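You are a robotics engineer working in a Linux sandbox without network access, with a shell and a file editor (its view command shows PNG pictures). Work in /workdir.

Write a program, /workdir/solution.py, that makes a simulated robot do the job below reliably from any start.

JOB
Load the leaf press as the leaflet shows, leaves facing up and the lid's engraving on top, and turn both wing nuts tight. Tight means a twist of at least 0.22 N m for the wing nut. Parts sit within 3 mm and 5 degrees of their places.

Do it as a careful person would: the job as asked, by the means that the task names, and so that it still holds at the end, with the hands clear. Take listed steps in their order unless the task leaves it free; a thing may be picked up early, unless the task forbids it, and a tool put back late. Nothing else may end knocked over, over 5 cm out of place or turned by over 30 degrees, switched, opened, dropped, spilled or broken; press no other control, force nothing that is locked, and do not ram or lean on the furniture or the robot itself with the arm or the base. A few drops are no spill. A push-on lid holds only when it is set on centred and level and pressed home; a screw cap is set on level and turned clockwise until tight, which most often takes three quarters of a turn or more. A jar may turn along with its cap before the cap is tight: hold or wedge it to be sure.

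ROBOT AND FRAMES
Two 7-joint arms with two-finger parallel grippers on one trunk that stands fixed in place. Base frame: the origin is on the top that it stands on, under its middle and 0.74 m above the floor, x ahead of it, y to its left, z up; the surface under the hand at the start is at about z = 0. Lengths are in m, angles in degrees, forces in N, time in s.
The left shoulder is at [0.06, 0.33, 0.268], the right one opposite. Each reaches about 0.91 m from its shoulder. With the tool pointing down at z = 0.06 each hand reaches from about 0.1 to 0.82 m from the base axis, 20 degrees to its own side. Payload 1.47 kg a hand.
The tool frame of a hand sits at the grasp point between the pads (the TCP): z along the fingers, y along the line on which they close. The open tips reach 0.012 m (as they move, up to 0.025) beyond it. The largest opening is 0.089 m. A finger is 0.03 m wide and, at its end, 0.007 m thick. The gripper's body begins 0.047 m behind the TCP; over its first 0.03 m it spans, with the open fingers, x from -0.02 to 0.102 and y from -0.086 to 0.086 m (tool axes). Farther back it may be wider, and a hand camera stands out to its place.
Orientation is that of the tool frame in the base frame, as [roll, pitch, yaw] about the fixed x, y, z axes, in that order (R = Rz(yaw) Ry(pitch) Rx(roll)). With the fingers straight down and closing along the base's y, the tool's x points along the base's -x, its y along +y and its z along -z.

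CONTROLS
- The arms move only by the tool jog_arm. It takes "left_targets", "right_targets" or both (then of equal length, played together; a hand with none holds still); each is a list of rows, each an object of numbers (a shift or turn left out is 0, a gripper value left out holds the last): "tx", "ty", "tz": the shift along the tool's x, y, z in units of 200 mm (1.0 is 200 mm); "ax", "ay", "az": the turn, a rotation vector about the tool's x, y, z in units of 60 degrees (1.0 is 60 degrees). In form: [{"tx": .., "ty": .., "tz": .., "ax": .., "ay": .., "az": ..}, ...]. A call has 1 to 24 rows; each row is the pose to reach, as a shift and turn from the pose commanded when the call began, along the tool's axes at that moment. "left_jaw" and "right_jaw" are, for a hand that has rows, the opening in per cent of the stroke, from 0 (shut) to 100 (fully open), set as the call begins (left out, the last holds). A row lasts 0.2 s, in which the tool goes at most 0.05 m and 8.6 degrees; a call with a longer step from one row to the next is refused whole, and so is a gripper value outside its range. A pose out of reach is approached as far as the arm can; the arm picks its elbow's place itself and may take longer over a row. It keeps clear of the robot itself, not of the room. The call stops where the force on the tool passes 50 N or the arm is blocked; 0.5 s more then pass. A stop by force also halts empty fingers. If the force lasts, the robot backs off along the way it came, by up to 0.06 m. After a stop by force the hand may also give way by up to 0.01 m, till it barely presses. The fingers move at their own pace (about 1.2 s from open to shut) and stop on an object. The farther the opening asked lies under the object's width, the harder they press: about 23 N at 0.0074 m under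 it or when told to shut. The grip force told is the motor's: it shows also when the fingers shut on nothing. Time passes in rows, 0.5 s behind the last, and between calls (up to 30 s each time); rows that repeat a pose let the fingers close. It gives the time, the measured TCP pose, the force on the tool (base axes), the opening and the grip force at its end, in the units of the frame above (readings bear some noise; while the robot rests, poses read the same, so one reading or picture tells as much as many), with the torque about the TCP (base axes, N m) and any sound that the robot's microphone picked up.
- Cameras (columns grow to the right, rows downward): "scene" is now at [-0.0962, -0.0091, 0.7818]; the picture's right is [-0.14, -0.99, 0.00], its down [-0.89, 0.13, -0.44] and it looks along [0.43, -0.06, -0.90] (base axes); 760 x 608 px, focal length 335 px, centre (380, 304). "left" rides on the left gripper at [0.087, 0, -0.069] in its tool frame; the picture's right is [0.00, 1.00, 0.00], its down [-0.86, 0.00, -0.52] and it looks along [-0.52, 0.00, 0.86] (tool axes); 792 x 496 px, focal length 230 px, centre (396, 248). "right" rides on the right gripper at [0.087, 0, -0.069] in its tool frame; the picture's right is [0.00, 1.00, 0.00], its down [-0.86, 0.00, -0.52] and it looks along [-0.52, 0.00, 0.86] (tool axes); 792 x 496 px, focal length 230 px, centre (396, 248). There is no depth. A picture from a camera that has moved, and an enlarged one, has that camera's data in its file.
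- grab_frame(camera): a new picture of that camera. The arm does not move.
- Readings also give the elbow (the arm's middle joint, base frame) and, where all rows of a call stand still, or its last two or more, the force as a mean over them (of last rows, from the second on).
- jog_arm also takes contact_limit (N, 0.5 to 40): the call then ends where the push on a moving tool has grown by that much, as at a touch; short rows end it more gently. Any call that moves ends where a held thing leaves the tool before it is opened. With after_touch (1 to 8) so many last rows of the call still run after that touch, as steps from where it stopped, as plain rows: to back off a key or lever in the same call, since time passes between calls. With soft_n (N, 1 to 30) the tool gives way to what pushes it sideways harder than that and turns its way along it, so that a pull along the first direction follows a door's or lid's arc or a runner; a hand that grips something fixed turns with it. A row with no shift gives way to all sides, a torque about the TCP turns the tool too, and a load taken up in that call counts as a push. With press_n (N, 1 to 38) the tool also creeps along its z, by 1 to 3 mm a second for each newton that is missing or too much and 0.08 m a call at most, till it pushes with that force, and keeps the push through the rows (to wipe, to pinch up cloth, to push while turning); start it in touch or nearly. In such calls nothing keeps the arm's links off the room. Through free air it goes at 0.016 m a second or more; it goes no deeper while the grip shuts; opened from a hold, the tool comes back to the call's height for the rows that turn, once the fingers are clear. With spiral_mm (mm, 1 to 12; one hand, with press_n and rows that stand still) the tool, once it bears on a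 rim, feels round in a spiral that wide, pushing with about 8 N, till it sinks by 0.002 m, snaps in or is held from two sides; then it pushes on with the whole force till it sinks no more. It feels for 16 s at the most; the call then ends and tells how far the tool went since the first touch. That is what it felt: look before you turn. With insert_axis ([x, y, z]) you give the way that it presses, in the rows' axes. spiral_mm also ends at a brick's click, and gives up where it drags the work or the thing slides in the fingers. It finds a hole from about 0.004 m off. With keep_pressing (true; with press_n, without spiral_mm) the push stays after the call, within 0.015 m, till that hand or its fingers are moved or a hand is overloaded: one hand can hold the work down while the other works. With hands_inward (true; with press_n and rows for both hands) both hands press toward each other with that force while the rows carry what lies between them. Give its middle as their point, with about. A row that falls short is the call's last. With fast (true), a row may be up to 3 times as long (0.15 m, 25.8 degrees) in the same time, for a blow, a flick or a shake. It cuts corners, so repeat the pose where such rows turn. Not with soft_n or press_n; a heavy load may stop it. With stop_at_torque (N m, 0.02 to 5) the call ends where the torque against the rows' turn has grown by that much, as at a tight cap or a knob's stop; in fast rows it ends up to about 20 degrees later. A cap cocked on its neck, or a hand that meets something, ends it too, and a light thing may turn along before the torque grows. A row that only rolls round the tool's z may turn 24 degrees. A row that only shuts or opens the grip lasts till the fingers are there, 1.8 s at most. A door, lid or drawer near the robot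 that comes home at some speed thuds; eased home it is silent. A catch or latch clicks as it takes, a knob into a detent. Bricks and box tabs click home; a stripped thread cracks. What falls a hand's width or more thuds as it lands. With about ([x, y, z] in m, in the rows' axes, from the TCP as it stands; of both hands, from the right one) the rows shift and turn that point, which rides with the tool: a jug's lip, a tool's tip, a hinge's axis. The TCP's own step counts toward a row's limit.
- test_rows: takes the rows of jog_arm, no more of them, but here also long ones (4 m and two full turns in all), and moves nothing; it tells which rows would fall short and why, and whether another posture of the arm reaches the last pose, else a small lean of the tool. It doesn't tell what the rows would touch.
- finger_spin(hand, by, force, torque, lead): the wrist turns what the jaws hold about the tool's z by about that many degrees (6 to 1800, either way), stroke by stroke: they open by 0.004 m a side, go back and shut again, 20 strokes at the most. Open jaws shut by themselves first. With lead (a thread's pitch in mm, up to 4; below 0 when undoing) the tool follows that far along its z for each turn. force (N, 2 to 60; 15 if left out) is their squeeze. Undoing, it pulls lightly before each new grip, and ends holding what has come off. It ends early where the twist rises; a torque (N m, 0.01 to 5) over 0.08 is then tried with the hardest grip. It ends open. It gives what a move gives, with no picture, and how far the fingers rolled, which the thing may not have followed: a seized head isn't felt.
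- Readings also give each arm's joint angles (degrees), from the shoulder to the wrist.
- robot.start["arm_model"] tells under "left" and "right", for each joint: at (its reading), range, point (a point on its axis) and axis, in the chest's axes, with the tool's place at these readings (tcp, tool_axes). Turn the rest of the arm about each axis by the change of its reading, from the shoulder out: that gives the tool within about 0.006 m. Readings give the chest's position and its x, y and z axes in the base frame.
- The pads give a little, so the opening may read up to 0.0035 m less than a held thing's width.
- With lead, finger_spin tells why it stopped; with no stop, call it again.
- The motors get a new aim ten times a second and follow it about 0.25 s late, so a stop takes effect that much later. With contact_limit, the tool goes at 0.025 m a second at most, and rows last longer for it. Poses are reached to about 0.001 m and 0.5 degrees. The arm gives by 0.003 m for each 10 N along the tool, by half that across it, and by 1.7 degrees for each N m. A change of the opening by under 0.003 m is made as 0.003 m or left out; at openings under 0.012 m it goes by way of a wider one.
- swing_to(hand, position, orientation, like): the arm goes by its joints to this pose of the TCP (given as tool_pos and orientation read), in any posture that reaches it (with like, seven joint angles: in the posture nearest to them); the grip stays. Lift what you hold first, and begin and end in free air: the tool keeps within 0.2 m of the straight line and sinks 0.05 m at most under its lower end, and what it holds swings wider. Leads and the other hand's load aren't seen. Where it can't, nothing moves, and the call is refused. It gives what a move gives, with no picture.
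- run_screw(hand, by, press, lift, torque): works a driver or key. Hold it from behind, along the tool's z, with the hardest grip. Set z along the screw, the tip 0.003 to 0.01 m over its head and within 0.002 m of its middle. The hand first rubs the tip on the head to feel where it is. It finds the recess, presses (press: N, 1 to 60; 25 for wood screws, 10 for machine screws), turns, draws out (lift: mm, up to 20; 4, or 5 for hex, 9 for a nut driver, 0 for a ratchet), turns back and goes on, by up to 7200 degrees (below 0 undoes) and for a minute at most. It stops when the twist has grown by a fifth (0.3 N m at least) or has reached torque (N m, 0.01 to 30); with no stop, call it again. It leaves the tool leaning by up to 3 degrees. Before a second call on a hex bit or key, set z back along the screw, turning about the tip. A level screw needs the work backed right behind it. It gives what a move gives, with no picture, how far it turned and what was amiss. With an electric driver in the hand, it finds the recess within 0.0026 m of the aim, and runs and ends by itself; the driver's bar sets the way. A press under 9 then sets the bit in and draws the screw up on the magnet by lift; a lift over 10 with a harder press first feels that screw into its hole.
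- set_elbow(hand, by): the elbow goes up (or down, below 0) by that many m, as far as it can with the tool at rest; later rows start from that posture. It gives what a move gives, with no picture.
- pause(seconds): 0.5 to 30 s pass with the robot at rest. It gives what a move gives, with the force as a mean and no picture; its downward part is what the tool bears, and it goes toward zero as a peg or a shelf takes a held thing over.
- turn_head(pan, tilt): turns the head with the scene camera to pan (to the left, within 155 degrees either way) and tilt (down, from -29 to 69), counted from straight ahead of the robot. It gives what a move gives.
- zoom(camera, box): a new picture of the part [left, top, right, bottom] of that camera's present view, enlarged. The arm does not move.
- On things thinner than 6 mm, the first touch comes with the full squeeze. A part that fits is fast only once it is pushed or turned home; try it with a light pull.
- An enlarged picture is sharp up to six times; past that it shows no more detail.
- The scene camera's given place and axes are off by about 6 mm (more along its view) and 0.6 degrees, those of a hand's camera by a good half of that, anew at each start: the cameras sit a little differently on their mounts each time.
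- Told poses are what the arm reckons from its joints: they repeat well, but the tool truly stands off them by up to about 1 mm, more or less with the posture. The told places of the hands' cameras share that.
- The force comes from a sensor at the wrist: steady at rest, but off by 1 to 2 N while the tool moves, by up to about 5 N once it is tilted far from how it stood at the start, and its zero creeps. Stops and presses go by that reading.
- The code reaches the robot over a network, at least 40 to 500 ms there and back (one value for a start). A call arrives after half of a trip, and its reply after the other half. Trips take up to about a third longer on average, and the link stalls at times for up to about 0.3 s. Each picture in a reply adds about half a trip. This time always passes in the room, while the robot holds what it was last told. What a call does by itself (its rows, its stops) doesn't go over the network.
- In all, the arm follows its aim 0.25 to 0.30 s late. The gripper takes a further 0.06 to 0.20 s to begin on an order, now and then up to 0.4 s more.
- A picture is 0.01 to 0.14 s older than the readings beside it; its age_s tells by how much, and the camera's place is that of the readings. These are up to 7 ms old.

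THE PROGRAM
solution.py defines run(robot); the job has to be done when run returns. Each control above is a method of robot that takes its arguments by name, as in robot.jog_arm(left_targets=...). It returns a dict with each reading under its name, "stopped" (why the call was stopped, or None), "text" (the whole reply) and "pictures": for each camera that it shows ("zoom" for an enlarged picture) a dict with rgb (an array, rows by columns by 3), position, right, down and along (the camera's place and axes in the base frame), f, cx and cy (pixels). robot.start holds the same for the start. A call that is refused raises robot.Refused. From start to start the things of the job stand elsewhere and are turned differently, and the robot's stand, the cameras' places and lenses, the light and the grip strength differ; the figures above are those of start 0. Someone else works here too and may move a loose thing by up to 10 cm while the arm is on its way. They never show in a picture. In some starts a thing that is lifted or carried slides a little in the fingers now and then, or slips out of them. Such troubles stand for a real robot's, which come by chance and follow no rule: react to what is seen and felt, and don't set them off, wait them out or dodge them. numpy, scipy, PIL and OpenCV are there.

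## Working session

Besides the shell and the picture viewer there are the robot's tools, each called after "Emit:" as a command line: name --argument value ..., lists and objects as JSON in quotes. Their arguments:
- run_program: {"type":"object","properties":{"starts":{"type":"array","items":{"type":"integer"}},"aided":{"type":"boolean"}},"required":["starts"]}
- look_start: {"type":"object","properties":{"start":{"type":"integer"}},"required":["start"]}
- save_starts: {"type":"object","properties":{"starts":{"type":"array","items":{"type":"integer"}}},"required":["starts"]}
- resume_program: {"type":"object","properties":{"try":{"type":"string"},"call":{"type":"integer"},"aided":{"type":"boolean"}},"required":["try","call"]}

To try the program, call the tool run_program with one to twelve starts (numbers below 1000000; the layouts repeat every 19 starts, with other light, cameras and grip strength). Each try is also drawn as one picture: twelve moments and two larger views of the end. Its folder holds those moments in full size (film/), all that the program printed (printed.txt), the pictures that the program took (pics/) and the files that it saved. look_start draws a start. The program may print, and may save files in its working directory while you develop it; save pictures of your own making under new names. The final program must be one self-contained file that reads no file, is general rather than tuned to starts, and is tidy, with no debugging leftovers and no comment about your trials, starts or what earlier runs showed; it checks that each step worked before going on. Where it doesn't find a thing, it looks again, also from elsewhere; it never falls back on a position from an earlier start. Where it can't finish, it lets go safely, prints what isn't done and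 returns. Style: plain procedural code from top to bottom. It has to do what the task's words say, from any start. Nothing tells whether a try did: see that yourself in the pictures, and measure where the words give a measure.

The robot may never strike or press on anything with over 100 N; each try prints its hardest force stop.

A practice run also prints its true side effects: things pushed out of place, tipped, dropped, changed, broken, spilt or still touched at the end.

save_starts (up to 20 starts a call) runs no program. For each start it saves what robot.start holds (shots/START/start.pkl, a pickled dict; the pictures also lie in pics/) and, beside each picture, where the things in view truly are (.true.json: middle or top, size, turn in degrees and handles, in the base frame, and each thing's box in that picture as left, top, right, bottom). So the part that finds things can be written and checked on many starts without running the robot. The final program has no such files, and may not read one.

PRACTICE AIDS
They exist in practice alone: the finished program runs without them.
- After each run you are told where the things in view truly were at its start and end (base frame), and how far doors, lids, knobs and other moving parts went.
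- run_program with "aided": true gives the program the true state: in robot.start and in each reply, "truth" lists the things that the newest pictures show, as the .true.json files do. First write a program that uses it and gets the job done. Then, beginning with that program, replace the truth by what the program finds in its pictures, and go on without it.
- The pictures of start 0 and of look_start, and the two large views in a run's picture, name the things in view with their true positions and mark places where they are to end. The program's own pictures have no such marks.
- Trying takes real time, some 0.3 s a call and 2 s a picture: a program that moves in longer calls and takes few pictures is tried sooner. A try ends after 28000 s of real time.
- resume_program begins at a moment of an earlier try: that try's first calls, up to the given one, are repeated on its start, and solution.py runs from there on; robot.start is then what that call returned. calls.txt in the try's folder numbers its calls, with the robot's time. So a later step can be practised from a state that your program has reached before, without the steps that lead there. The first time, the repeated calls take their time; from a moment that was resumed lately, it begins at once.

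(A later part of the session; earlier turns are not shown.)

```bash
cd /workdir; cat my/parts/e_nuts.py my/parts/f_round.py my/parts/g_move.py
```

```text
# ---------------------------------------------------------------- the wing nuts

def nut_surface():
    """Points of a wing nut about its middle (x along the wings, z toward their tips) with normals and areas."""
    rows, step = [], 0.0017
    for side in (1, -1):
        for x in np.arange(HUB_RADIUS + step / 2, NUT_SPAN / 2, step):
            for z in np.arange(step / 2, NUT_HEIGHT, step):
                if cv2.pointPolygonTest((WING * 1e3).astype(np.float32), (x * 1e3, z * 1e3), False) > 0:
                    rows += [(side * x, face * 0.0015, z, 0, face, 0, step ** 2) for face in (1, -1)]
        for start, end in zip(WING[:-1], WING[1:]):
            length = np.linalg.norm(end - start)
            count = int(length / 0.0025) + 1
            for x, z in start + np.outer((np.arange(count) + 0.5) / count, end - start):
                rows.append((side * x, 0, z, side * (end - start)[1] / length, 0, (start - end)[0] / length, 0.003 * length / count))
    for angle in np.radians(range(9, 360, 18)):
        x, y, arc = np.cos(angle), np.sin(angle), np.radians(18)
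        rows += [(HUB_RADIUS * x, HUB_RADIUS * y, part * HUB_HEIGHT, x, y, 0, HUB_RADIUS * arc * HUB_HEIGHT / 4) for part in (0.12, 0.37, 0.63, 0.88)]
        rows += [(r * x, r * y, z, 0, 0, way, r * arc * 0.0018) for r in (0.004, 0.0058) for z, way in ((0, -1), (HUB_HEIGHT, 1))]
    return (np.array(rows) - [0, 0, NUT_HEIGHT / 2, 0, 0, 0, 0]).astype(np.float32)


NUT = nut_surface()


def steel_mask(picture):
    """What is neither as warm as wood nor as cold as the board, like steel that mirrors the ceiling."""
    smooth = cv2.GaussianBlur(picture, (0, 0), 0.8)
    red, green, blue = np.moveaxis(np.log(smooth + 5), -1, 0)
    return (ramp(red - blue, 0.22, 0.08) * ramp(green - red, 0.23, 0.11) * ramp(smooth.max(-1), 40, 65)).astype(np.float32)


def small_things(mask, step):
    size = round(0.017 / step) | 1
    return cv2.morphologyEx(mask, cv2.MORPH_TOPHAT, cv2.getStructuringElement(cv2.MORPH_ELLIPSE, (size, size)))


def fit_nut(views, near, floors):
    """The pose of the nut near a place, resting between two floor heights, by a random search on close views."""
    step, half = 0.0005, 0.045
    points = grid(near, half, step)
    masks = [small_things(steel_mask(top_view([view], points)), step) for view in views]
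    rays = [(near - camera(view)["at"]) / np.linalg.norm(near - camera(view)["at"]) for view in views]
    random = np.random.default_rng(0)

    def score(poses, blurred):
        axes = Rotation.from_rotvec(poses[:, 3:]).as_matrix().astype(np.float32)
        spots = axes @ NUT[:, :3].T + poses[:, :3, None].astype(np.float32)
        normals = axes @ NUT[:, 3:6].T
        total = 0
        for mask, ray in zip(blurred, np.float32(rays)):
            facing = -(ray @ normals)
            area = NUT[:, 6] * np.maximum(facing, 0) * np.clip((ray[2] + 2 * facing * normals[:, 2]) / 0.35, 0, 1)
            x, y = ((spots[:, axis] - spots[:, 2] * ray[axis] / ray[2] + half) / step for axis in (0, 1))
            total = total + np.sum(area * (cv2.remap(mask, y, x, cv2.INTER_LINEAR) - 0.45), 1)
        lowest = spots[:, 2].min(1) + near[2]
        return total * 1e6 / len(views) - (np.abs(lowest - np.clip(lowest, *floors)) / 0.001) ** 2

    blob = np.mean([gaussian_filter(mask, 0.004 / step) for mask in masks], 0)
    blob *= np.exp(-np.sum((points - near) ** 2, -1) / 0.04 ** 2)
    middle = points[np.unravel_index(blob.argmax(), blob.shape)] - near
    poses = np.c_[middle + random.normal(0, (0.006, 0.006, 0.002), (6000, 3)), Rotation.random(6000, 0).as_rotvec()]
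    for blur, spread, keep, copies in [(4, 1.0, 150, 8)] * 4 + [(2, 0.5, 80, 10)] * 5 + [(1, 0.25, 30, 12)] * 6 + [(0.6, 0.1, 10, 25)] * 5:
        scores = score(poses, [gaussian_filter(mask, blur) for mask in masks])
        best = poses[np.argsort(-scores)[:keep]]
        children = np.repeat(best, copies, 0)
        children[:, :3] += random.normal(0, 0.0015 * spread, (len(children), 3))
        jolt = Rotation.from_rotvec(random.normal(0, 0.2 * spread, (len(children), 3)))
        children[:, 3:] = (jolt * Rotation.from_rotvec(children[:, 3:])).as_rotvec()
        poses = np.r_[best, children]
    return {"kind": "nut", "at": near + best[0, :3], "axes": Rotation.from_rotvec(best[0, 3:]).as_matrix(), "score": scores.max()}


# ---------------------------------------------------------------- bolts and washers

def ring_means(picture, step, inner, outer, offset=(0, 0), sectors=1):
    """For each place, the picture's means over the sectors of a ring round it."""
    count = int((outer + np.abs(offset).max()) / step) + 2
    x, y = (np.mgrid[-count:count + 1, -count:count + 1] * step - np.reshape(offset, (2, 1, 1)))
    radius, sector = np.hypot(x, y), np.floor(np.arctan2(y, x) / 2 / np.pi * sectors) % sectors
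    ring = ramp(radius, inner - step / 2, inner + step / 2) * ramp(radius, outer + step / 2, outer - step / 2)
    kernels = [ring * (sector == index) for index in range(sectors)]
    return np.array([cv2.filter2D(picture, -1, (kernel / kernel.sum()).astype(np.float32)) for kernel in kernels])


def find_bolt(view, near, half):
    """A bolt's flat tip near a place, at that height: an even disc that stands out from the chamfer all round."""
    step = 0.00012
    points = grid(near, half + 0.004, step)
    light = np.nan_to_num(np.log(top_view([view], points).mean(2) + 20), nan=4.5).astype(np.float32)
    inside = ring_means(light, step, 0.0012, 0.0019, sectors=12)
    outside = ring_means(light, step, 0.0021, 0.0026, sectors=12)
    middle = ring_means(light, step, -1, 0.0011)
    uneven = np.concatenate([inside, middle]).std(0)
    score = np.sqrt(np.abs(inside - outside) + 0.005).mean(0) ** 2 - 1.0 * uneven
    score[np.linalg.norm(points - near, axis=2) > half] = -1
    index = np.unravel_index(score.argmax(), score.shape)
    state["dbg"] = score[index]
    return points[index] if score[index] > 0.1 else None


def find_washers(views, centre, half):
    """The washers that lie about a centre, at about its height, best first."""
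    step = 0.001 if np.max(half) > 0.05 else 0.0003
    points = grid(centre, half, step)
    steel = steel_mask(top_view(views, points))
    inside = ring_means(steel, step, 0.005, 0.0105, sectors=6)
    outside = ring_means(steel, step, 0.0118, 0.015, sectors=6)
    score = (inside - outside).mean(0) - 0.7 * (inside - outside).std(0)
    return [{"kind": "washer", "at": points[index], "axes": np.eye(3), "score": score[index]}
            for index in peaks(score, round(0.02 / step), 0.25, 6)]


def find_nut_spots(views, centre, half):
    """Places about a centre where a wing nut may lie, best first."""
    points = grid(centre, half, 0.001)
    steel = small_things(steel_mask(top_view(views, points)), 0.001)
    steel = cv2.morphologyEx(steel, cv2.MORPH_OPEN, cv2.getStructuringElement(cv2.MORPH_ELLIPSE, (5, 5)))
    score = gaussian_filter(steel, 9) * 2 * np.pi * 81
    return [{"kind": "nut", "at": points[index], "axes": np.eye(3), "score": score[index]} for index in peaks(score, 21, 15, 40)]


# ---------------------------------------------------------------- moving the arms

class Trouble(Exception):
    """A step didn't work out."""


def control(name, **arguments):
    try:
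        reply = getattr(state["robot"], name)(**arguments)
    except state["robot"].Refused as refusal:
        raise Trouble(f"{name} was refused: {refusal}") from None
    state.update((key, value) for key, value in reply.items() if key.startswith(tuple(SIDE)))
    return reply


def pointing_down(at, yaw, tilt=0, roll=0):
    """A tool pose. Its camera side faces away from the yaw's direction, and a tilt raises that side."""
    return {"at": np.array(at, float), "axes": turn("z", yaw) @ turn("y", 180 + tilt) @ turn("x", roll)}


def yaw_of(pose):
    return heading(pose["axes"][:, 1]) - 90


def offset(pose, shift):
    return dict(pose, at=pose["at"] + shift)


def backed_off(pose, distance):
    return offset(pose, -distance * pose["axes"][:, 2])


def from_shoulder(hand, at):
    """Distance and bearing of a place from the hand's shoulder, seen from above."""
    way = at[:2] - SHOULDER[hand]
    return np.hypot(*way), heading(way)


def wrist_angle(hand, pose):
    """About where the arm's last joint stands at a pose, in the usual posture."""
    return SIDE[hand] * wrap(yaw_of(pose) - from_shoulder(hand, pose["at"])[1] - 180)


def path(hand, goals, stride=0.04, angle=7.5):
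    """Poses through the goals. The wrist turns the way that its joint allows; near the shoulder the way curves round it."""
    start, wrist, poses = tool(hand), state[hand + "_joint angles"][6], []
    for goal in goals:
        ends = np.array([[*from_shoulder(hand, pose["at"]), pose["at"][2]] for pose in (start, goal)])
        spin = wrap(yaw_of(goal) - yaw_of(start))
        wrist += SIDE[hand] * (spin - ends[1, 1] + ends[0, 1])
        if abs(wrist) > 180:
            spin, wrist = spin - SIDE[hand] * np.sign(wrist) * 360, wrap(wrist)
        lean = Rotation.from_matrix(start["axes"].T @ turn("z", -spin) @ goal["axes"]).as_rotvec()
        curved = ends[:, 0].min() < 0.3
        length = np.linalg.norm((ends[1] - ends[0]) * [1, np.radians(ends[:, 0].max()), 1] if curved else goal["at"] - start["at"])
        if length < 0.001 and abs(spin) + np.degrees(np.linalg.norm(lean)) < 0.5 and goal is not goals[-1]:
            continue
        count = int(max(length / stride, np.hypot(spin, np.degrees(np.linalg.norm(lean))) / angle)) + 1
        for part in np.arange(1, count + 1) / count:
            radius, bearing, height = ends[0] + part * (ends[1] - ends[0])
            at = np.r_[SHOULDER[hand], height] + turn("z", bearing)[:, 0] * radius if curved else start["at"] + part * (goal["at"] - start["at"])
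            poses.append({"at": at, "axes": turn("z", part * spin) @ start["axes"] @ Rotation.from_rotvec(part * lean).as_matrix()})
        start = goal
    return poses


def rows(hand, poses):
    start, last, result = tool(hand), np.zeros(3), []
    for pose in poses:
        spin = Rotation.from_matrix(start["axes"].T @ pose["axes"]).as_rotvec(degrees=True)
        last = min(spin, spin * (1 - 360 / max(np.linalg.norm(spin), 1)), key=lambda way: np.linalg.norm(way - last))
        result.append(dict(zip(("tx", "ty", "tz", "ax", "ay", "az"), np.r_[to_local(start, pose["at"]) / 0.2, last / 60].tolist())))
    return {hand + "_targets": result}


def jog(hand, poses, opening=None, **options):
    """Plays the poses as rows and tells why they were stopped, if they were."""
    if opening is not None:
        options[hand + "_jaw"] = float(np.clip(100 * opening / FULL_OPENING, 0, 100))
    return control("jog_arm", **rows(hand, poses), **options)["stopped"]


def reachable(hand, goals):
    poses = path(hand, goals, 0.2, 45)
    return len(poses) <= 24 and "every row is in reach" in control("test_rows", **rows(hand, poses))["text"]


def move(hand, goals, opening=None):
    poses = path(hand, goals) + goals[-1:] * 2
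    for part in np.array_split(poses, (len(poses) + 23) // 24):
        stop = jog(hand, part, opening)
        if stop:
            raise Trouble(f"the {hand} arm was stopped: {stop}")
    if np.linalg.norm(tool(hand)["at"] - goals[-1]["at"]) > 0.006:
        raise Trouble(f"the {hand} arm fell short")


def route(hand, goal, height=CARRY_HEIGHT, start=None):
    """Goals that lead up, across and down to a pose. Wide turns are made well short of the leaflet."""
    start = start or tool(hand)
    above = [offset(pose, UP * max(height - pose["at"][2], 0)) for pose in (start, goal)]
    turning = abs(wrap(yaw_of(goal) - yaw_of(start))) > 25
    drawn_back = [offset(pose, [min(state["turning_line"] - pose["at"][0], 0), 0, 0]) for pose in above] if turning else []
    return [above[0], *drawn_back, above[1], goal]


def travel(hand, goal, opening=None, height=CARRY_HEIGHT):
    goals = route(hand, goal, height)
    if goals[0]["at"][2] > tool(hand)["at"][2] + 0.003:
        move(hand, goals[:1])
    move(hand, goals[1:], opening)


def align(hand, pose, tolerance=0.0003):
    """Corrects the small error with which a pose is reached."""
    for _ in range(5):
        here = tool(hand)
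        if np.hypot(*(here["at"] - pose["at"])[:2]) < tolerance and abs(wrap(yaw_of(here) - yaw_of(pose))) < 0.15:
            return
        jog(hand, path(hand, [pose]) + [pose] * 4)


def feel(hand, shift, limit, stride=0.001):
    """Moves straight on by shift, in short rows, till the push grows by limit. Tells whether it touched."""
    start = tool(hand)
    count = min(int(np.linalg.norm(shift) / stride) + 1, 24)
    return bool(jog(hand, [offset(start, shift * part / count) for part in range(1, count + 1)], contact_limit=limit))


def set_jaws(hand, opening):
    jog(hand, [tool(hand)], opening)
    return state[hand + "_opening"]


def park(hand):
    """Takes the hand aside, high up, and puts the arm into its usual posture."""
    pose = pointing_down([0.3, 0.42 if hand == "left" else -0.58, 0.34], 90 * SIDE[hand])
    if np.linalg.norm(tool(hand)["at"] - pose["at"]) < 0.01:
        return
    travel(hand, pose, height=0.2)
    like = [-SIDE[hand] * from_shoulder(hand, pose["at"])[1], -10, 0, 130, 0, 60, wrist_angle(hand, pose)]
    control("swing_to", hand=hand, position=pose["at"].tolist(), like=[float(angle) for angle in like],
            orientation=Rotation.from_matrix(pose["axes"]).as_euler("xyz", degrees=True).tolist())


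def use(hand):
    park("left" if hand == "right" else "right")
    return hand


def hands_for(at):
    return sorted(SIDE, key=lambda hand: abs(from_shoulder(hand, at)[0] - 0.2))


# ---------------------------------------------------------------- room for the gripper

def fingertip(opening):
    """How far the fingertips reach beyond the TCP at an opening."""
    return np.interp(opening, [0, 0.013, 0.022, 0.036, 0.053, 0.071, 0.089], [0.0243, 0.0252, 0.0253, 0.0245, 0.0223, 0.0185, 0.0125])


def floor_height(points):
    on_board = np.all(np.abs(to_local(state["board"], points)[..., :2]) < (BOARD_WIDTH / 2, BOARD_LENGTH / 2), -1)
    return on_board * BOARD_TOP


def riser_places():
    return from_local(state["board"], [(x, y, RISER_TOP - BOARD_TOP) for x in (-0.098, 0, 0.098) for y in (-0.212, 0.212)])


def bolt_tips(press):
    return from_local(press, [(end * BOLT_SPACING / 2, 0, BOLT_HEIGHT - THICK["base"]) for end in (-1, 1)])


def top_points(thing):
    """Points on what a thing shows from above. A plate's or washer's place is the middle of its top face."""
    if thing["kind"] == "nut":
        return from_local(thing, NUT[:, :3])
    if thing["kind"] == "washer":
        spots = grid(np.zeros(3), WASHER_SIZE / 2, WASHER_SIZE / 8).reshape(-1, 3)
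        return from_local(thing, spots[np.linalg.norm(spots, axis=1) <= WASHER_SIZE / 2])
    points = from_local(thing, grid(np.zeros(3), (LENGTH / 2, WIDTH / 2), 0.0045).reshape(-1, 3))
    if thing["kind"] == "base":
        return np.r_[points + UP * state["stack"], grid(np.zeros(3), 0.003, 0.003).reshape(-1, 3) + bolt_tips(thing)[0],
                     grid(np.zeros(3), 0.003, 0.003).reshape(-1, 3) + bolt_tips(thing)[1]]
    return points


def obstacles(near, without=None):
    """Points on all that stands about a place: things, risers, pegs, the leaflet, the robot's feet and the floor."""
    board, leaflet = state["board"], state["leaflet"]
    parts = [top_points(thing) for thing in state["things"] if thing is not without]
    bar = grid(np.zeros(3), (0.02, 0.005), 0.005).reshape(-1, 3) @ board["axes"].T
    parts += [place + bar + end * board["axes"][:, 1] for place in riser_places() for end in (-0.045, 0.045)]
    parts += [grid(from_local(board, [-0.095, y, 0.009]), 0.005, 0.005).reshape(-1, 3) for y in (-0.026, 0.026)]
    parts.append(from_local(leaflet, [(0.364 * z, y, z) for z in np.arange(0, 0.27, 0.008) for y in np.arange(-0.5, 0.7, 0.01)]))
    parts += [np.r_[foot, z] + turn("z", angle)[:, 0] * radius for foot, radius, z in
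              ((SHOULDER["left"], 0.045, 0.3), (SHOULDER["right"], 0.045, 0.3), ((0, 0), 0.03, 0.7)) for angle in range(0, 360, 15)]
    for floor in (grid(near * [1, 1, 0], 0.06, 0.002).reshape(-1, 3), grid(near * [1, 1, 0], 0.16, 0.02).reshape(-1, 3)):
        parts.append(floor + np.outer(floor_height(floor), UP))
    points = np.vstack(parts)
    return points[np.hypot(*(points - near)[:, :2].T) < 0.3]


def room(pose, points, opening, width=0.0, margin=0.002):
    """How much farther the gripper could go along its z (below 0: it is too deep) while closing from opening to width."""
    x, y, z = to_local(pose, points).T
    y, tip = np.abs(y), fingertip(width)
    boxes = [(-0.015, 0.015, width / 2, opening / 2 + thick, tip - rise) for thick, rise in ((0.007, 0), (0.011, 0.018), (0.016, 0.042), (0.03, 0.052))]
    boxes += [(-0.025, 0.025, 0, opening / 2 + 0.04, -0.044), (-0.04, 0.105, 0, 0.05, -0.044), (-0.055, 0.125, 0, 0.055, -0.075)]
    return min(np.min(z[(x > back - margin) & (x < front + margin) & (y > inner - margin) & (y < outer + margin)], initial=1) - end
               for back, front, inner, outer, end in boxes)


# ---------------------------------------------------------------- looking

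def photo(hand, box=None):
    """A picture from a hand's camera, or of a part of its view, once the arm has settled."""
    if state.get("settled") != (hand, state[hand + "_joint angles"]):
        control("pause", seconds=0.8)
        state["settled"] = (hand, state[hand + "_joint angles"])
    reply = control("grab_frame", camera=hand) if box is None else control("zoom", camera=hand, box=[float(edge) for edge in box])
    return make_view(hand, *reply["pictures"].values())


def close_up(hand, point, half):
    """An enlarged picture that shows about half a metre's fraction either side of a point."""
    pose, (axes, f, centre) = tool(hand), state["lens"][hand]
    view = {"hand": hand, "f": f, "centre": centre, "told_at": from_local(pose, state["camera"][hand]), "told_axes": pose["axes"] @ axes}
    corners = project(view, grid(point, half, half).reshape(-1, 3))
    size = centre * np.clip(np.max(np.ptp(corners, axis=0) / centre) / 2, 1 / 6, 1)
    middle = np.clip((corners.min(0) + corners.max(0)) / 2, size, 2 * centre - size)
    return photo(hand, np.r_[middle - size, middle + size])


def with_eye_at(hand, eye, yaw):
    pose = pointing_down(eye, yaw)
    return offset(pose, -pose["axes"] @ state["camera"][hand])


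def go_to_first(hand, poses, opening=None):
    """Travels to the first of these poses that is clear and in reach."""
    tried = 0
    for pose in poses:
        if from_shoulder(hand, pose["at"])[0] > 0.22 and room(pose, obstacles(pose["at"]), FULL_OPENING, margin=0.01) > 0.015:
            if reachable(hand, route(hand, pose)):
                return travel(hand, pose, opening)
            tried += 1
            if tried > 25:
                break
    raise Trouble(f"the {hand} hand can't get where it would look from")


def look_down_on(hand, point, height, behind=0.0, avoid=(), yaws=range(0, 360, 30)):
    """Brings the camera as nearly over a point as it can, or so far past it, away from the places to avoid."""
    options, yaw_now = [], yaw_of(tool(hand))
    for yaw in yaws:
        for shift in grid(np.zeros(3), 0.5 * height, height / 8).reshape(-1, 3):
            eye = point + UP * height + shift - behind * turn("z", yaw)[:, 0]
            pose = with_eye_at(hand, eye, yaw)
            ahead = (point - eye) @ pose["axes"][:, 0] / height
            if -0.55 < ahead < 0.06 and all(np.linalg.norm(eye - other) > 0.36 * height for other in avoid):
                options.append((np.linalg.norm(shift) + 0.0002 * abs(wrist_angle(hand, pose)) + 0.0002 * abs(wrap(yaw - yaw_now)), pose))
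    go_to_first(hand, [pose for _, pose in sorted(options, key=lambda option: option[0])])
```

```bash
cd /workdir; cat my/parts/h_stock.py my/parts/i_handle.py
```

```text
# ---------------------------------------------------------------- where things are

def loose(kind):
    return [thing for thing in state["things"] if thing["kind"] == kind]


def forget(thing):
    state["things"] = [other for other in state["things"] if other is not thing]


def lost(thing):
    forget(thing)
    return Trouble(f"the {thing['kind']} isn't where it was")


def level(at, axes):
    return {"at": np.array(at, float), "axes": turn("z", heading(axes[:, 0]))}


def lean_of(thing):
    return np.degrees(np.arccos(np.clip(thing["axes"][2, 2], -1, 1)))


def stack_top():
    return offset(loose("base")[0], UP * state["stack"])


def gap_to(plate, point):
    """How far a point lies outside a plate, seen from above."""
    return np.linalg.norm(np.maximum(np.abs(to_local(level(plate["at"], plate["axes"]), point)[:2]) - (LENGTH / 2, WIDTH / 2), 0))


def overviews():
    """Views of the whole table, from one place after another."""
    middle = state["board"]["at"][1] if "board" in state else -0.15
    for hand, x, y, z, yaw in (("right", 0.42, -0.04, 0.46, 180), ("left", 0.42, 0.12, 0.46, 180),
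                               ("right", 0.27, 0.0, 0.42, -90), ("left", 0.24, 0.08, 0.42, 90), ("right", 0.36, -0.15, 0.42, 180)):
        pose = with_eye_at(use(hand), [x, middle + y, z], yaw)
        if reachable(hand, route(hand, pose)):
            travel(hand, pose, FULL_OPENING)
            views = [photo(hand)]
            width, height = 2 * views[0]["centre"]
            boxes = [np.array([left, top, left + 0.38, top + 0.38]) * [width, height, width, height] for left in (0.13, 0.49) for top in (0, 0.24)]
            yield views + [photo(hand, box) for box in boxes]


def find_leaflet(views):
    """The line along which the leaflet stands: the nearest long white edge beyond the board."""
    best = (0.3, level(state["board"]["at"] * [1, 1, 0] + [0.17, 0, 0], np.eye(3)))
    for yaw in np.arange(-6, 6.1, 0.5):
        frame = level(state["board"]["at"] * [1, 1, 0] + [0.21, 0, 0], turn("z", yaw))
        points = from_local(frame, grid(np.zeros(3), (0.055, 0.12), 0.001))
        white = colour_masks(top_view(views, points))["plain"].mean(1)
        for index in range(10, len(white) - 6):
            score = white[index:index + 6].mean() - white[index - 10:index - 1].mean() - 0.004 * index
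            if score > best[0]:
                best = (score, dict(frame, at=points[index, points.shape[1] // 2]))
    return best[1]


def on_ground(views, place):
    """Whether mostly board or wood lies round a place, short of the leaflet and off the robot's feet."""
    masks = colour_masks(top_view(views, grid(place, 0.034, 0.002)))
    ground = np.maximum(masks["teal"], 2 * masks["wood"]) > 0.5
    feet = [np.hypot(*(place[:2] - foot)) for foot in (*SHOULDER.values(), (0, 0))]
    return ground.mean() > 0.42 and min(feet) > 0.085 and to_local(state["leaflet"], place)[0] < -0.005


def sightings(views, kind):
    """What may be a thing of this kind in views of the whole table, the likeliest first."""
    middle, half = state["board"]["at"] * [1, 1, 0] - [0.035, 0, 0], (0.24, 0.44)
    on_lid = [stack_top()] if state["top"] == "lid" and loose("base") else []
    if kind == "nut":
        found = find_nut_spots(views, middle + 0.012 * UP, half)
        found += [spot for lid in on_lid for spot in find_nut_spots(views, lid["at"] + 0.008 * UP, 0.1)
                  if gap_to(lid, spot["at"]) == 0 and np.linalg.norm(spot["at"] - lid["at"]) < 0.055]
        return sorted((spot for spot in found if on_ground(views, spot["at"])), key=lambda spot: -spot["score"])[:6]
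    if kind == "washer":
        found = find_washers(views, middle + 0.02 * UP, half)
        found += [spot for lid in on_lid for spot in find_washers(views, lid["at"] + WASHER_THICK * UP, 0.1) if gap_to(lid, spot["at"]) == 0]
        return sorted((spot for spot in found if spot["score"] > 0.55 and on_ground(views, spot["at"])), key=lambda spot: -spot["score"])
    found = []
    for height in (0.022, 0.06):
        if height not in views[0]:
            views[0][height] = find_plates(views, middle + height * UP, half)
        found += [plate for plate in views[0][height] if plate["kind"] == (state["top"] if kind == "base" else kind)
                  and to_local(state["leaflet"], plate["at"])[0] < 0]
    return [dict(plate, kind=kind) for plate in sorted(found, key=lambda plate: -plate["score"])]


def is_known(thing, eye):
    """Whether a sighting is only another look at something already noted."""
    def seen_at(point):
        return eye + (point - eye) * (thing["at"][2] - eye[2]) / (point[2] - eye[2])

    for other in state["things"]:
        distance = np.linalg.norm(seen_at(other["at"]) - thing["at"])
        if other["kind"] == thing["kind"] and distance < 0.02:
            return True
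        if thing["kind"] in ("nut", "washer"):
            if other["kind"] == "washer" and distance < 0.017:
                return True
            if other["kind"] == "base" and min(np.linalg.norm(seen_at(tip - drop * UP) - thing["at"])
                                               for tip in bolt_tips(other) for drop in (0, 0.01, 0.02, 0.03)) < 0.017:
                return True
    return False


def take_stock():
    """Looks over the table till every part that is still needed has been found."""
    def missing():
        return [kind for kind in dict.fromkeys(state["needed"]) if len(loose(kind)) < state["needed"].count(kind)]

    if not missing():
        return
    for views in overviews():
        state["board"] = find_board(views) or state["board"]
        if "seen" not in state["leaflet"]:
            state["leaflet"] = dict(find_leaflet(views), seen=True)
        for kind in missing():
            for thing in sightings(views, kind):
                if kind in missing() and not is_known(thing, camera(views[0])["at"]):
                    state["things"].append(thing)
                    try:
                        if kind in ("base", "nut"):
                            examine(use(hands_for(thing["at"])[0]), thing)
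                    except Trouble:
                        forget(thing)
        if not missing():
            return
    raise Trouble("can't find: " + ", ".join(missing()))


def examine(hand, thing):
    """Measures a thing's pose from close by. A thing that isn't there is forgotten."""
    {"base": examine_press, "washer": examine_washer, "nut": examine_nut}.get(thing["kind"], examine_plate)(hand, thing)


def plate_in_view(hand, plate, kind, rest, yaws=range(0, 360, 30)):
    """Looks at the place of a plate and returns its pose, or None. One that is nearly level and at a resting height is taken to be so."""
    look_down_on(hand, plate["at"], 0.23, 0.05, yaws=yaws)
    views = [close_up(hand, plate["at"], 0.13)]
    for found in sorted(find_plates(views, plate["at"], 0.16), key=lambda found: np.linalg.norm(found["at"] - plate["at"])):
        if found["kind"] == kind and np.linalg.norm(found["at"] - plate["at"]) < 0.045:
            shape = outline(LENGTH, WIDTH)
            found = fit_outline(views, found, shape, (0.009, 0.005, 0.003, 0.0015), (0.02, 0.02, 0.015, 0.1, 0.1, 0.2))
            height = min(rest, key=lambda height: abs(height - found["at"][2]))
            if lean_of(found) < 4 and abs(height - found["at"][2]) < 0.0055:
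                found = level(np.r_[found["at"][:2], height], found["axes"])
                found = fit_outline(views, found, shape, (0.003, 0.0015), (0.005, 0.005, 1e-7, 1e-7, 1e-7, 0.1))
            if found["support"] > 0.25:
                return {"at": found["at"], "axes": found["axes"]}
    return None


def examine_plate(hand, plate):
    found = plate_in_view(hand, plate, plate["kind"], THICK[plate["kind"]] + np.array([0, BOARD_TOP, RISER_TOP]))
    if found is None:
        raise lost(plate)
    plate.update(found)


def examine_press(hand, press):
    """Finds the press by the outline of its top plate, and exactly by the tips of its free bolts."""
    rest = THICK["base"] + state["stack"] + np.array([0, BOARD_TOP])
    guess = dict(press, at=np.r_[press["at"][:2], rest[int(floor_height(press["at"]) > 0)]])
    top = plate_in_view(hand, guess, state["top"], rest, [90 * SIDE[hand] + change for change in (0, -45, 45)])
    if top is None:
        raise lost(press)
    if top["axes"][1, 0] < 0:
        top["axes"] = top["axes"] @ turn("z", 180)
    press.update(at=top["at"] - state["stack"] * top["axes"][:, 2], axes=top["axes"], seen_by=hand)
    tips = bolt_tips(press)
    free = [end for end in (0, 1) if end not in state["nuts_on"]]
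    found = [find_bolt(close_up(hand, tips[end], 0.012), tips[end], 0.006) for end in free]
    if any(tip is None for tip in found) or len(found) == 2 and abs(np.linalg.norm(found[1] - found[0]) - BOLT_SPACING) > 0.003:
        raise lost(press)
    if len(found) == 2:
        press["axes"] = turn("z", heading(found[1] - found[0]) - heading(tips[1] - tips[0])) @ press["axes"]
    if found:
        press["at"] = press["at"] + np.mean(found - bolt_tips(press)[free], 0)


def washer_in_view(hand, place):
    """Looks straight down at a place and returns the pose of the washer there, or None."""
    look_down_on(hand, place, 0.17)
    views = [close_up(hand, place, 0.03)]
    found = [washer for washer in find_washers(views, place, 0.03) if washer["score"] > 0.45]
    if not found:
        return None
    rim = np.array([(WASHER_SIZE / 2 * x, WASHER_SIZE / 2 * y, 0, x, y, 0) for x, y, _ in (turn("z", angle)[:, 0] for angle in range(0, 360, 6))])
    found = fit_outline(views, found[0], rim, (0.0015, 0.0008), (0.003, 0.003, 1e-7, 1e-7, 1e-7, 1e-7))
    return {"at": found["at"], "axes": np.eye(3)}


def examine_washer(hand, washer):
    pegs = from_local(state["board"], [(-0.095, y, 0.009) for y in (-0.026, 0.026)])
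    if washer["at"][2] < 0.04:
        on_peg = np.hypot(*(pegs - washer["at"])[:, :2].T).min() < 0.012
        washer["at"] = np.r_[washer["at"][:2], (pegs[0, 2] if on_peg else floor_height(washer["at"])) + WASHER_THICK]
    found = washer_in_view(hand, washer["at"])
    if found is None:
        raise lost(washer)
    washer.update(found)


def nut_in_view(hand, place, floors):
    """Looks at a place from three sides and returns the pose of the nut there, or None."""
    views = []
    for _ in range(3):
        look_down_on(hand, place, 0.25, avoid=[camera(view)["at"] for view in views])
        views.append(close_up(hand, place, 0.04))
    found = fit_nut(views, place, floors)
    lowest = top_points(found)[:, 2].min()
    rest = min(floors, key=lambda height: abs(height - lowest))
    return offset(found, UP * (rest - lowest if abs(rest - lowest) < 0.003 else 0)) if found["score"] > 35 else None


def examine_nut(hand, nut):
    heights = floor_height(grid(nut["at"], 0.022, 0.022)) if nut["at"][2] < 0.045 else stack_top()["at"][2:]
    found = nut_in_view(hand, np.r_[nut["at"][:2], heights.mean() + 0.007], (heights.min(), heights.max()))
    if found is None or any(np.linalg.norm(other["at"] - found["at"]) < 0.012 for other in state["things"] if other is not nut):
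        raise lost(nut)
    nut.update(found)


def prepare(hand):
    """Balances the colours of a hand's camera and finds how it sits, from the plates on that hand's side."""
    for eye in ((0.42, -0.19, 0.46), (0.42, -0.05, 0.46), (0.4, -0.3, 0.46)):
        pose = with_eye_at(use(hand), np.add(eye, (0, 0.15 if hand == "left" else 0, 0)), 180)
        if not reachable(hand, route(hand, pose)):
            continue
        travel(hand, pose, FULL_OPENING)
        view = photo(hand)
        balance_colours(view)
        board = find_board([view])
        if board is None:
            continue
        state.update(board=board, turning_line=board["at"][0] + 0.03, leaflet=level(board["at"] * [1, 1, 0] + [0.17, 0, 0], np.eye(3)))
        places = riser_places()[(SIDE[hand] + 1) // 2::2]
        plates = [dict(plate, at=np.r_[plate["at"][:2], RISER_TOP + THICK[plate["kind"]]])
                  for plate in find_plates([view], places[1] + 0.006 * UP, (0.17, 0.14))
                  if plate["kind"] != "base" and np.hypot(*(places - plate["at"])[:, :2].T).min() < 0.02]
        if len(plates) < 2:
            continue
        views = []
        for height, yaw in ((0.26, 180), (0.26, 90), (0.26, 25), (0.13, 25), (0.13, 90), (0.13, 180)):
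            travel(hand, pointing_down(np.r_[places[1, :2] + [0.03, 0], height], yaw * SIDE[hand]))
            views.append(photo(hand))
        if calibrate(views, plates) > 0.3:
            return
    raise Trouble(f"can't find the board and its plates with the {hand} camera")


# ---------------------------------------------------------------- picking up and setting down

def first_in_reach(hand, options, tries=30):
    """The first option whose poses, one after the other, the arm can reach from where it is."""
    for option in options[:tries]:
        goals = []
        for pose in option["poses"]:
            goals += route(hand, pose, start=goals[-1] if goals else None)
        if reachable(hand, goals):
            return option
    return None


def by_cost(options):
    return sorted(options, key=lambda option: option["cost"])


def descend(hand, pose):
    """Comes down to just short of a pose, watching for a touch, and lines up there."""
    if jog(hand, path(hand, [backed_off(pose, 0.03), backed_off(pose, 0.006)]), contact_limit=6):
        raise Trouble(f"the {hand} hand met something on its way down")
    align(hand, backed_off(pose, 0.006), 0.0005)


def hover_over(pose):
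    above = backed_off(pose, 0.03)
    return offset(above, UP * max(CARRY_HEIGHT - above["at"][2], 0))


def pick(hand, thing, grip):
    """Takes a thing. A grip tells the pose, the opening before, the width expected, the squeeze and whether the floor is close."""
    pose, way = grip["poses"][0], grip["poses"][0]["axes"][:, 2]
    travel(hand, hover_over(pose), grip["opening"])
    if thing["kind"] in THICK:
        top = offset(thing, UP * state["stack"] * (thing["kind"] == "base"))
        seen = fit_outline([photo(hand)], top, outline(LENGTH, WIDTH), (0.005, 0.002), (0.005, 0.005, 0.001, 0.01, 0.01, 0.05))
        if seen["support"] < 0.2 or np.linalg.norm(seen["at"] - top["at"]) > 0.004:
            raise Trouble(f"the {thing['kind']} has moved")
    descend(hand, pose)
    growth = fingertip(grip["width"]) - fingertip(grip["opening"])
    depth = (pose["at"] - tool(hand)["at"]) @ way
    if feel(hand, way * (depth + (growth + 0.002 if grip["on_floor"] else 0)), 3):
        short = (pose["at"] - tool(hand)["at"]) @ way
        if short > 0.002:
            raise Trouble(f"a finger came down on the {thing['kind']} or beside it")
        jog(hand, [backed_off(tool(hand), growth + 0.0004)] * 3)
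    state["held"] = {"hand": hand, "thing": thing, "back": tool(hand), "opening": grip["opening"]}
    width = set_jaws(hand, grip["squeeze"])
    if not grip["least"] < width < grip["width"] + 0.003 or not still_held():
        set_jaws(hand, grip["opening"])
        state["held"] = None
        raise Trouble(f"the fingers missed the {thing['kind']}")
    pose = tool(hand)
    state["held"].update(at=to_local(pose, thing["at"]) * [1, 0, 1], axes=pose["axes"].T @ thing["axes"])


def still_held():
    hand = state["held"]["hand"]
    return state[hand + "_gripper_force"] > 1 and state[hand + "_opening"] > 0.0015


def held_thing():
    """The held thing as it stands now."""
    held, pose = state["held"], tool(state["held"]["hand"])
    return dict(held["thing"], at=from_local(pose, held["at"]), axes=pose["axes"] @ held["axes"])


def tool_for(place):
    """The tool's pose that brings the held thing to a place."""
    axes = place["axes"] @ state["held"]["axes"].T
    return {"at": place["at"] - axes @ state["held"]["at"], "axes": axes}


def carry(hand, pose, height=CARRY_HEIGHT):
    travel(hand, pose, height=height)
    if not still_held():
        raise Trouble(f"the {state['held']['thing']['kind']} slipped out")


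def release(hand):
    held = state["held"]
    held["thing"].update(held_thing())
    set_jaws(hand, held["opening"])
    state["held"] = None
    move(hand, [backed_off(tool(hand), 0.03)])


def set_down(hand, pose, height=CARRY_HEIGHT):
    """Carries the held thing over a place, lowers it till it touches and lets go."""
    above = offset(pose, UP * max(height - pose["at"][2], 0.008))
    carry(hand, above, above["at"][2])
    if not jog(hand, path(hand, [offset(pose, 0.008 * UP)]), contact_limit=6):
        feel(hand, -0.014 * UP, 3)
    jog(hand, [offset(tool(hand), 0.0005 * UP)] * 2)
    release(hand)


def low_carry(hand, pose):
    """The least height at which the hand and what it holds pass over everything on the way to a pose."""
    start, thing = tool(hand), held_thing()
    load = to_local(start, top_points(thing))
    bottom = thing["at"][2] - THICK["base"] if thing["kind"] == "base" else top_points(thing)[:, 2].min()
    points = np.r_[obstacles(start["at"], state["held"]["thing"]), obstacles(pose["at"], state["held"]["thing"])]
    points = points[(points[:, 2] < 0.1) & (to_local(state["leaflet"], points)[:, 0] < 0)]
    height = max(start["at"][2], pose["at"][2]) + 0.005
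    for step in path(hand, route(hand, pose, height), 0.01, 5):
        local = to_local(step, points)[:, :2]
        under = np.all((local > load[:, :2].min(0) - 0.008) & (local < load[:, :2].max(0) + 0.008), 1)
        height = max(height, start["at"][2] + np.max(points[under, 2], initial=0) - bottom + 0.005,
                     step["at"][2] - room(step, points, state["held"]["opening"], margin=0.008) + 0.005)
    return height


def recover():
    """After a mishap: puts back what is still in the fingers, and gets the hands off the table."""
    held = state["held"]
    if held:
        try:
            if still_held():
                set_down(held["hand"], held["back"])
        except Trouble:
            if still_held():
                raise
    if state["held"]:
        forget(held["thing"])
        state["held"] = None
    for hand in SIDE:
        if tool(hand)["at"][2] < CARRY_HEIGHT - 0.005:
            set_jaws(hand, max(state[hand + "_opening"], 0.03))
            move(hand, [hover_over(tool(hand))])


def plate_grips(hand, plate):
    """Grips across a plate's width that leave room for the gripper and the plate's near end in view."""
    kind, points, options = plate["kind"], obstacles(plate["at"], plate), []
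    depth = THICK[kind] + (-0.003 if kind == "base" else 0.002)
    for flip in (0, 180):
        for along in (0, -0.02, 0.02, -0.04, 0.04):
            for tilt in (0, 12, 24, 34):
                axes = plate["axes"] @ turn("z", flip) @ turn("y", 180 + tilt)
                tips = from_local(plate, [along, 0, 0.008 * np.sin(np.radians(tilt)) - depth])
                pose = backed_off({"at": tips, "axes": axes}, fingertip(WIDTH))
                spare = room(pose, points, 0.068, WIDTH) - 0.0008
                pose = backed_off(pose, max(-spare, 0))
                end = max(to_local(pose, from_local(plate, [(-0.1, 0, -0.012), (0.1, 0, -0.012)])) - state["camera"][hand], key=lambda end: end[0])
                if depth + spare > 0.0035 and (kind == "base" or end[0] < 0.17 * end[2]):
                    options.append({"poses": [pose], "opening": 0.068, "width": WIDTH, "least": 0.044 if kind == "felt" else 0.05,
                                    "squeeze": 0.047 if kind == "felt" else 0.052, "on_floor": spare < 0.001,
                                    "cost": abs(along) / 0.02 + tilt / 10 + abs(wrist_angle(hand, pose)) / 150 - min(spare, 0) / 0.002})
    return by_cost(options)


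def nut_grip(hand, nut, points, yaw, tilt, roll, shift):
    """The deepest grip on a nut with the tool turned so, or None if the nut wouldn't stay between the pads."""
    pose = pointing_down(nut["at"], yaw, tilt, roll)
    x, y, z = to_local(pose, top_points(nut)).T
    width = np.ptp(y)
    opening = width + 0.011
    pose["at"] = from_local(pose, [shift, (y.max() + y.min()) / 2, z.max() + 0.001 - fingertip(width)])
    spare = room(pose, points, opening, width - 0.002, 0.0015) - 0.0004
    pose = backed_off(pose, max(-spare, 0))
    local = to_local(pose, top_points(nut))
    local = local[(np.abs(local[:, 0]) < 0.013) & (local[:, 2] < fingertip(width) - 0.0005)]
    if len(local) < 30 or np.ptp(local[:, 1]) < 0.6 * width:
        return None
    sides = local[local[:, 1] > local[:, 1].max() - 0.0007], local[local[:, 1] < local[:, 1].min() + 0.0007]
    bite = min(fingertip(width) - side[:, 2].min() for side in sides)
    slant = np.degrees(np.arctan2(np.linalg.norm((sides[0][:, None] - sides[1])[..., ::2], axis=2).min(), np.ptp(local[:, 1])))
    if bite < 0.001 or slant > 24:
        return None
    return {"poses": [pose], "opening": opening, "width": width + 0.002, "least": 0.0025, "squeeze": 0.0, "on_floor": spare < 0.002,
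            "cost": slant / 12 - min(bite, 0.005) / 0.002 + (abs(tilt) + abs(roll)) / 25 + abs(wrist_angle(hand, pose)) / 300}


def pinches(nut, points):
    """Grips of the left hand on a lying nut's wing tips, with the camera on the wings' side: from these it can be stood up."""
    if not 65 < lean_of(nut) < 124:
        return []
    yaw = heading(nut["axes"][:, 0]) + 90
    yaw += 180 * (turn("z", yaw)[:, 0] @ nut["axes"][:, 2] > 0)
    grips = [nut_grip("left", nut, points, yaw, 0, roll, shift) for shift in (0.0095, 0.007) for roll in (0, -12, 12)]
    return by_cost([dict(grip, least=0.031) for grip in grips if grip and grip["width"] > 0.033])


def move_nut(nut, keep_clear):
    """Lays a nut on a free spot of the board, turned so that it is easy to stand up from there."""
    points, span = obstacles(nut["at"], nut), heading(nut["axes"][:, 0])
    for hand in hands_for(nut["at"]):
        grips = [nut_grip(hand, nut, points, span + change, tilt, roll, shift) for change in range(0, 360, 15)
                 for tilt, roll in ((0, 0), (18, 0), (-10, 0), (0, 15), (0, -15), (30, 0)) for shift in (0, -0.006, 0.006)]
        grips = by_cost([dict(grip, cost=grip["cost"] + state["random"].uniform(0, 0.3)) for grip in grips if grip])
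        grip = grips and first_in_reach(use(hand), grips, 60)
        if grip:
            break
    else:
        raise Trouble("neither hand can get at a wing nut")
    pick(hand, nut, grip)
    points = np.r_[obstacles(state["board"]["at"], nut), keep_clear]
    spots = from_local(state["board"], grid(np.zeros(3), (0.12, 0.2), 0.01).reshape(-1, 3))
    clear = KDTree(points[points[:, 2] > 0.012, :2]).query(spots[:, :2])[0]
    rise, options = nut["at"][2] - top_points(nut)[:, 2].min(), []
    for spot in spots[np.argsort(0.05 * np.linalg.norm(spots - state["board"]["at"], axis=1) - np.minimum(clear, 0.06))[:60:4]]:
        points = np.r_[obstacles(spot, nut), keep_clear]
        for wings in range(0, 360, 30):
            place = dict(nut, at=spot + rise * UP, axes=turn("z", wings - heading(nut["axes"][:, 2])) @ nut["axes"])
            pose = tool_for(place)
            if room(offset(pose, 0.009 * UP), points, grip["opening"], margin=0.006) > 0:
                later = room(pointing_down(spot + 0.03 * UP, wings + 180), points, 0.046, margin=0.01) > 0
                options.append({"poses": [pose], "cost": len(options) / 60 + abs(wrap(wings + 60)) / 180 + 2 * (not later)})
    option = first_in_reach(hand, by_cost(options))
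    if option is None:
        raise Trouble("there is no room to lay a wing nut down")
    set_down(hand, option["poses"][0], low_carry(hand, option["poses"][0]))
```

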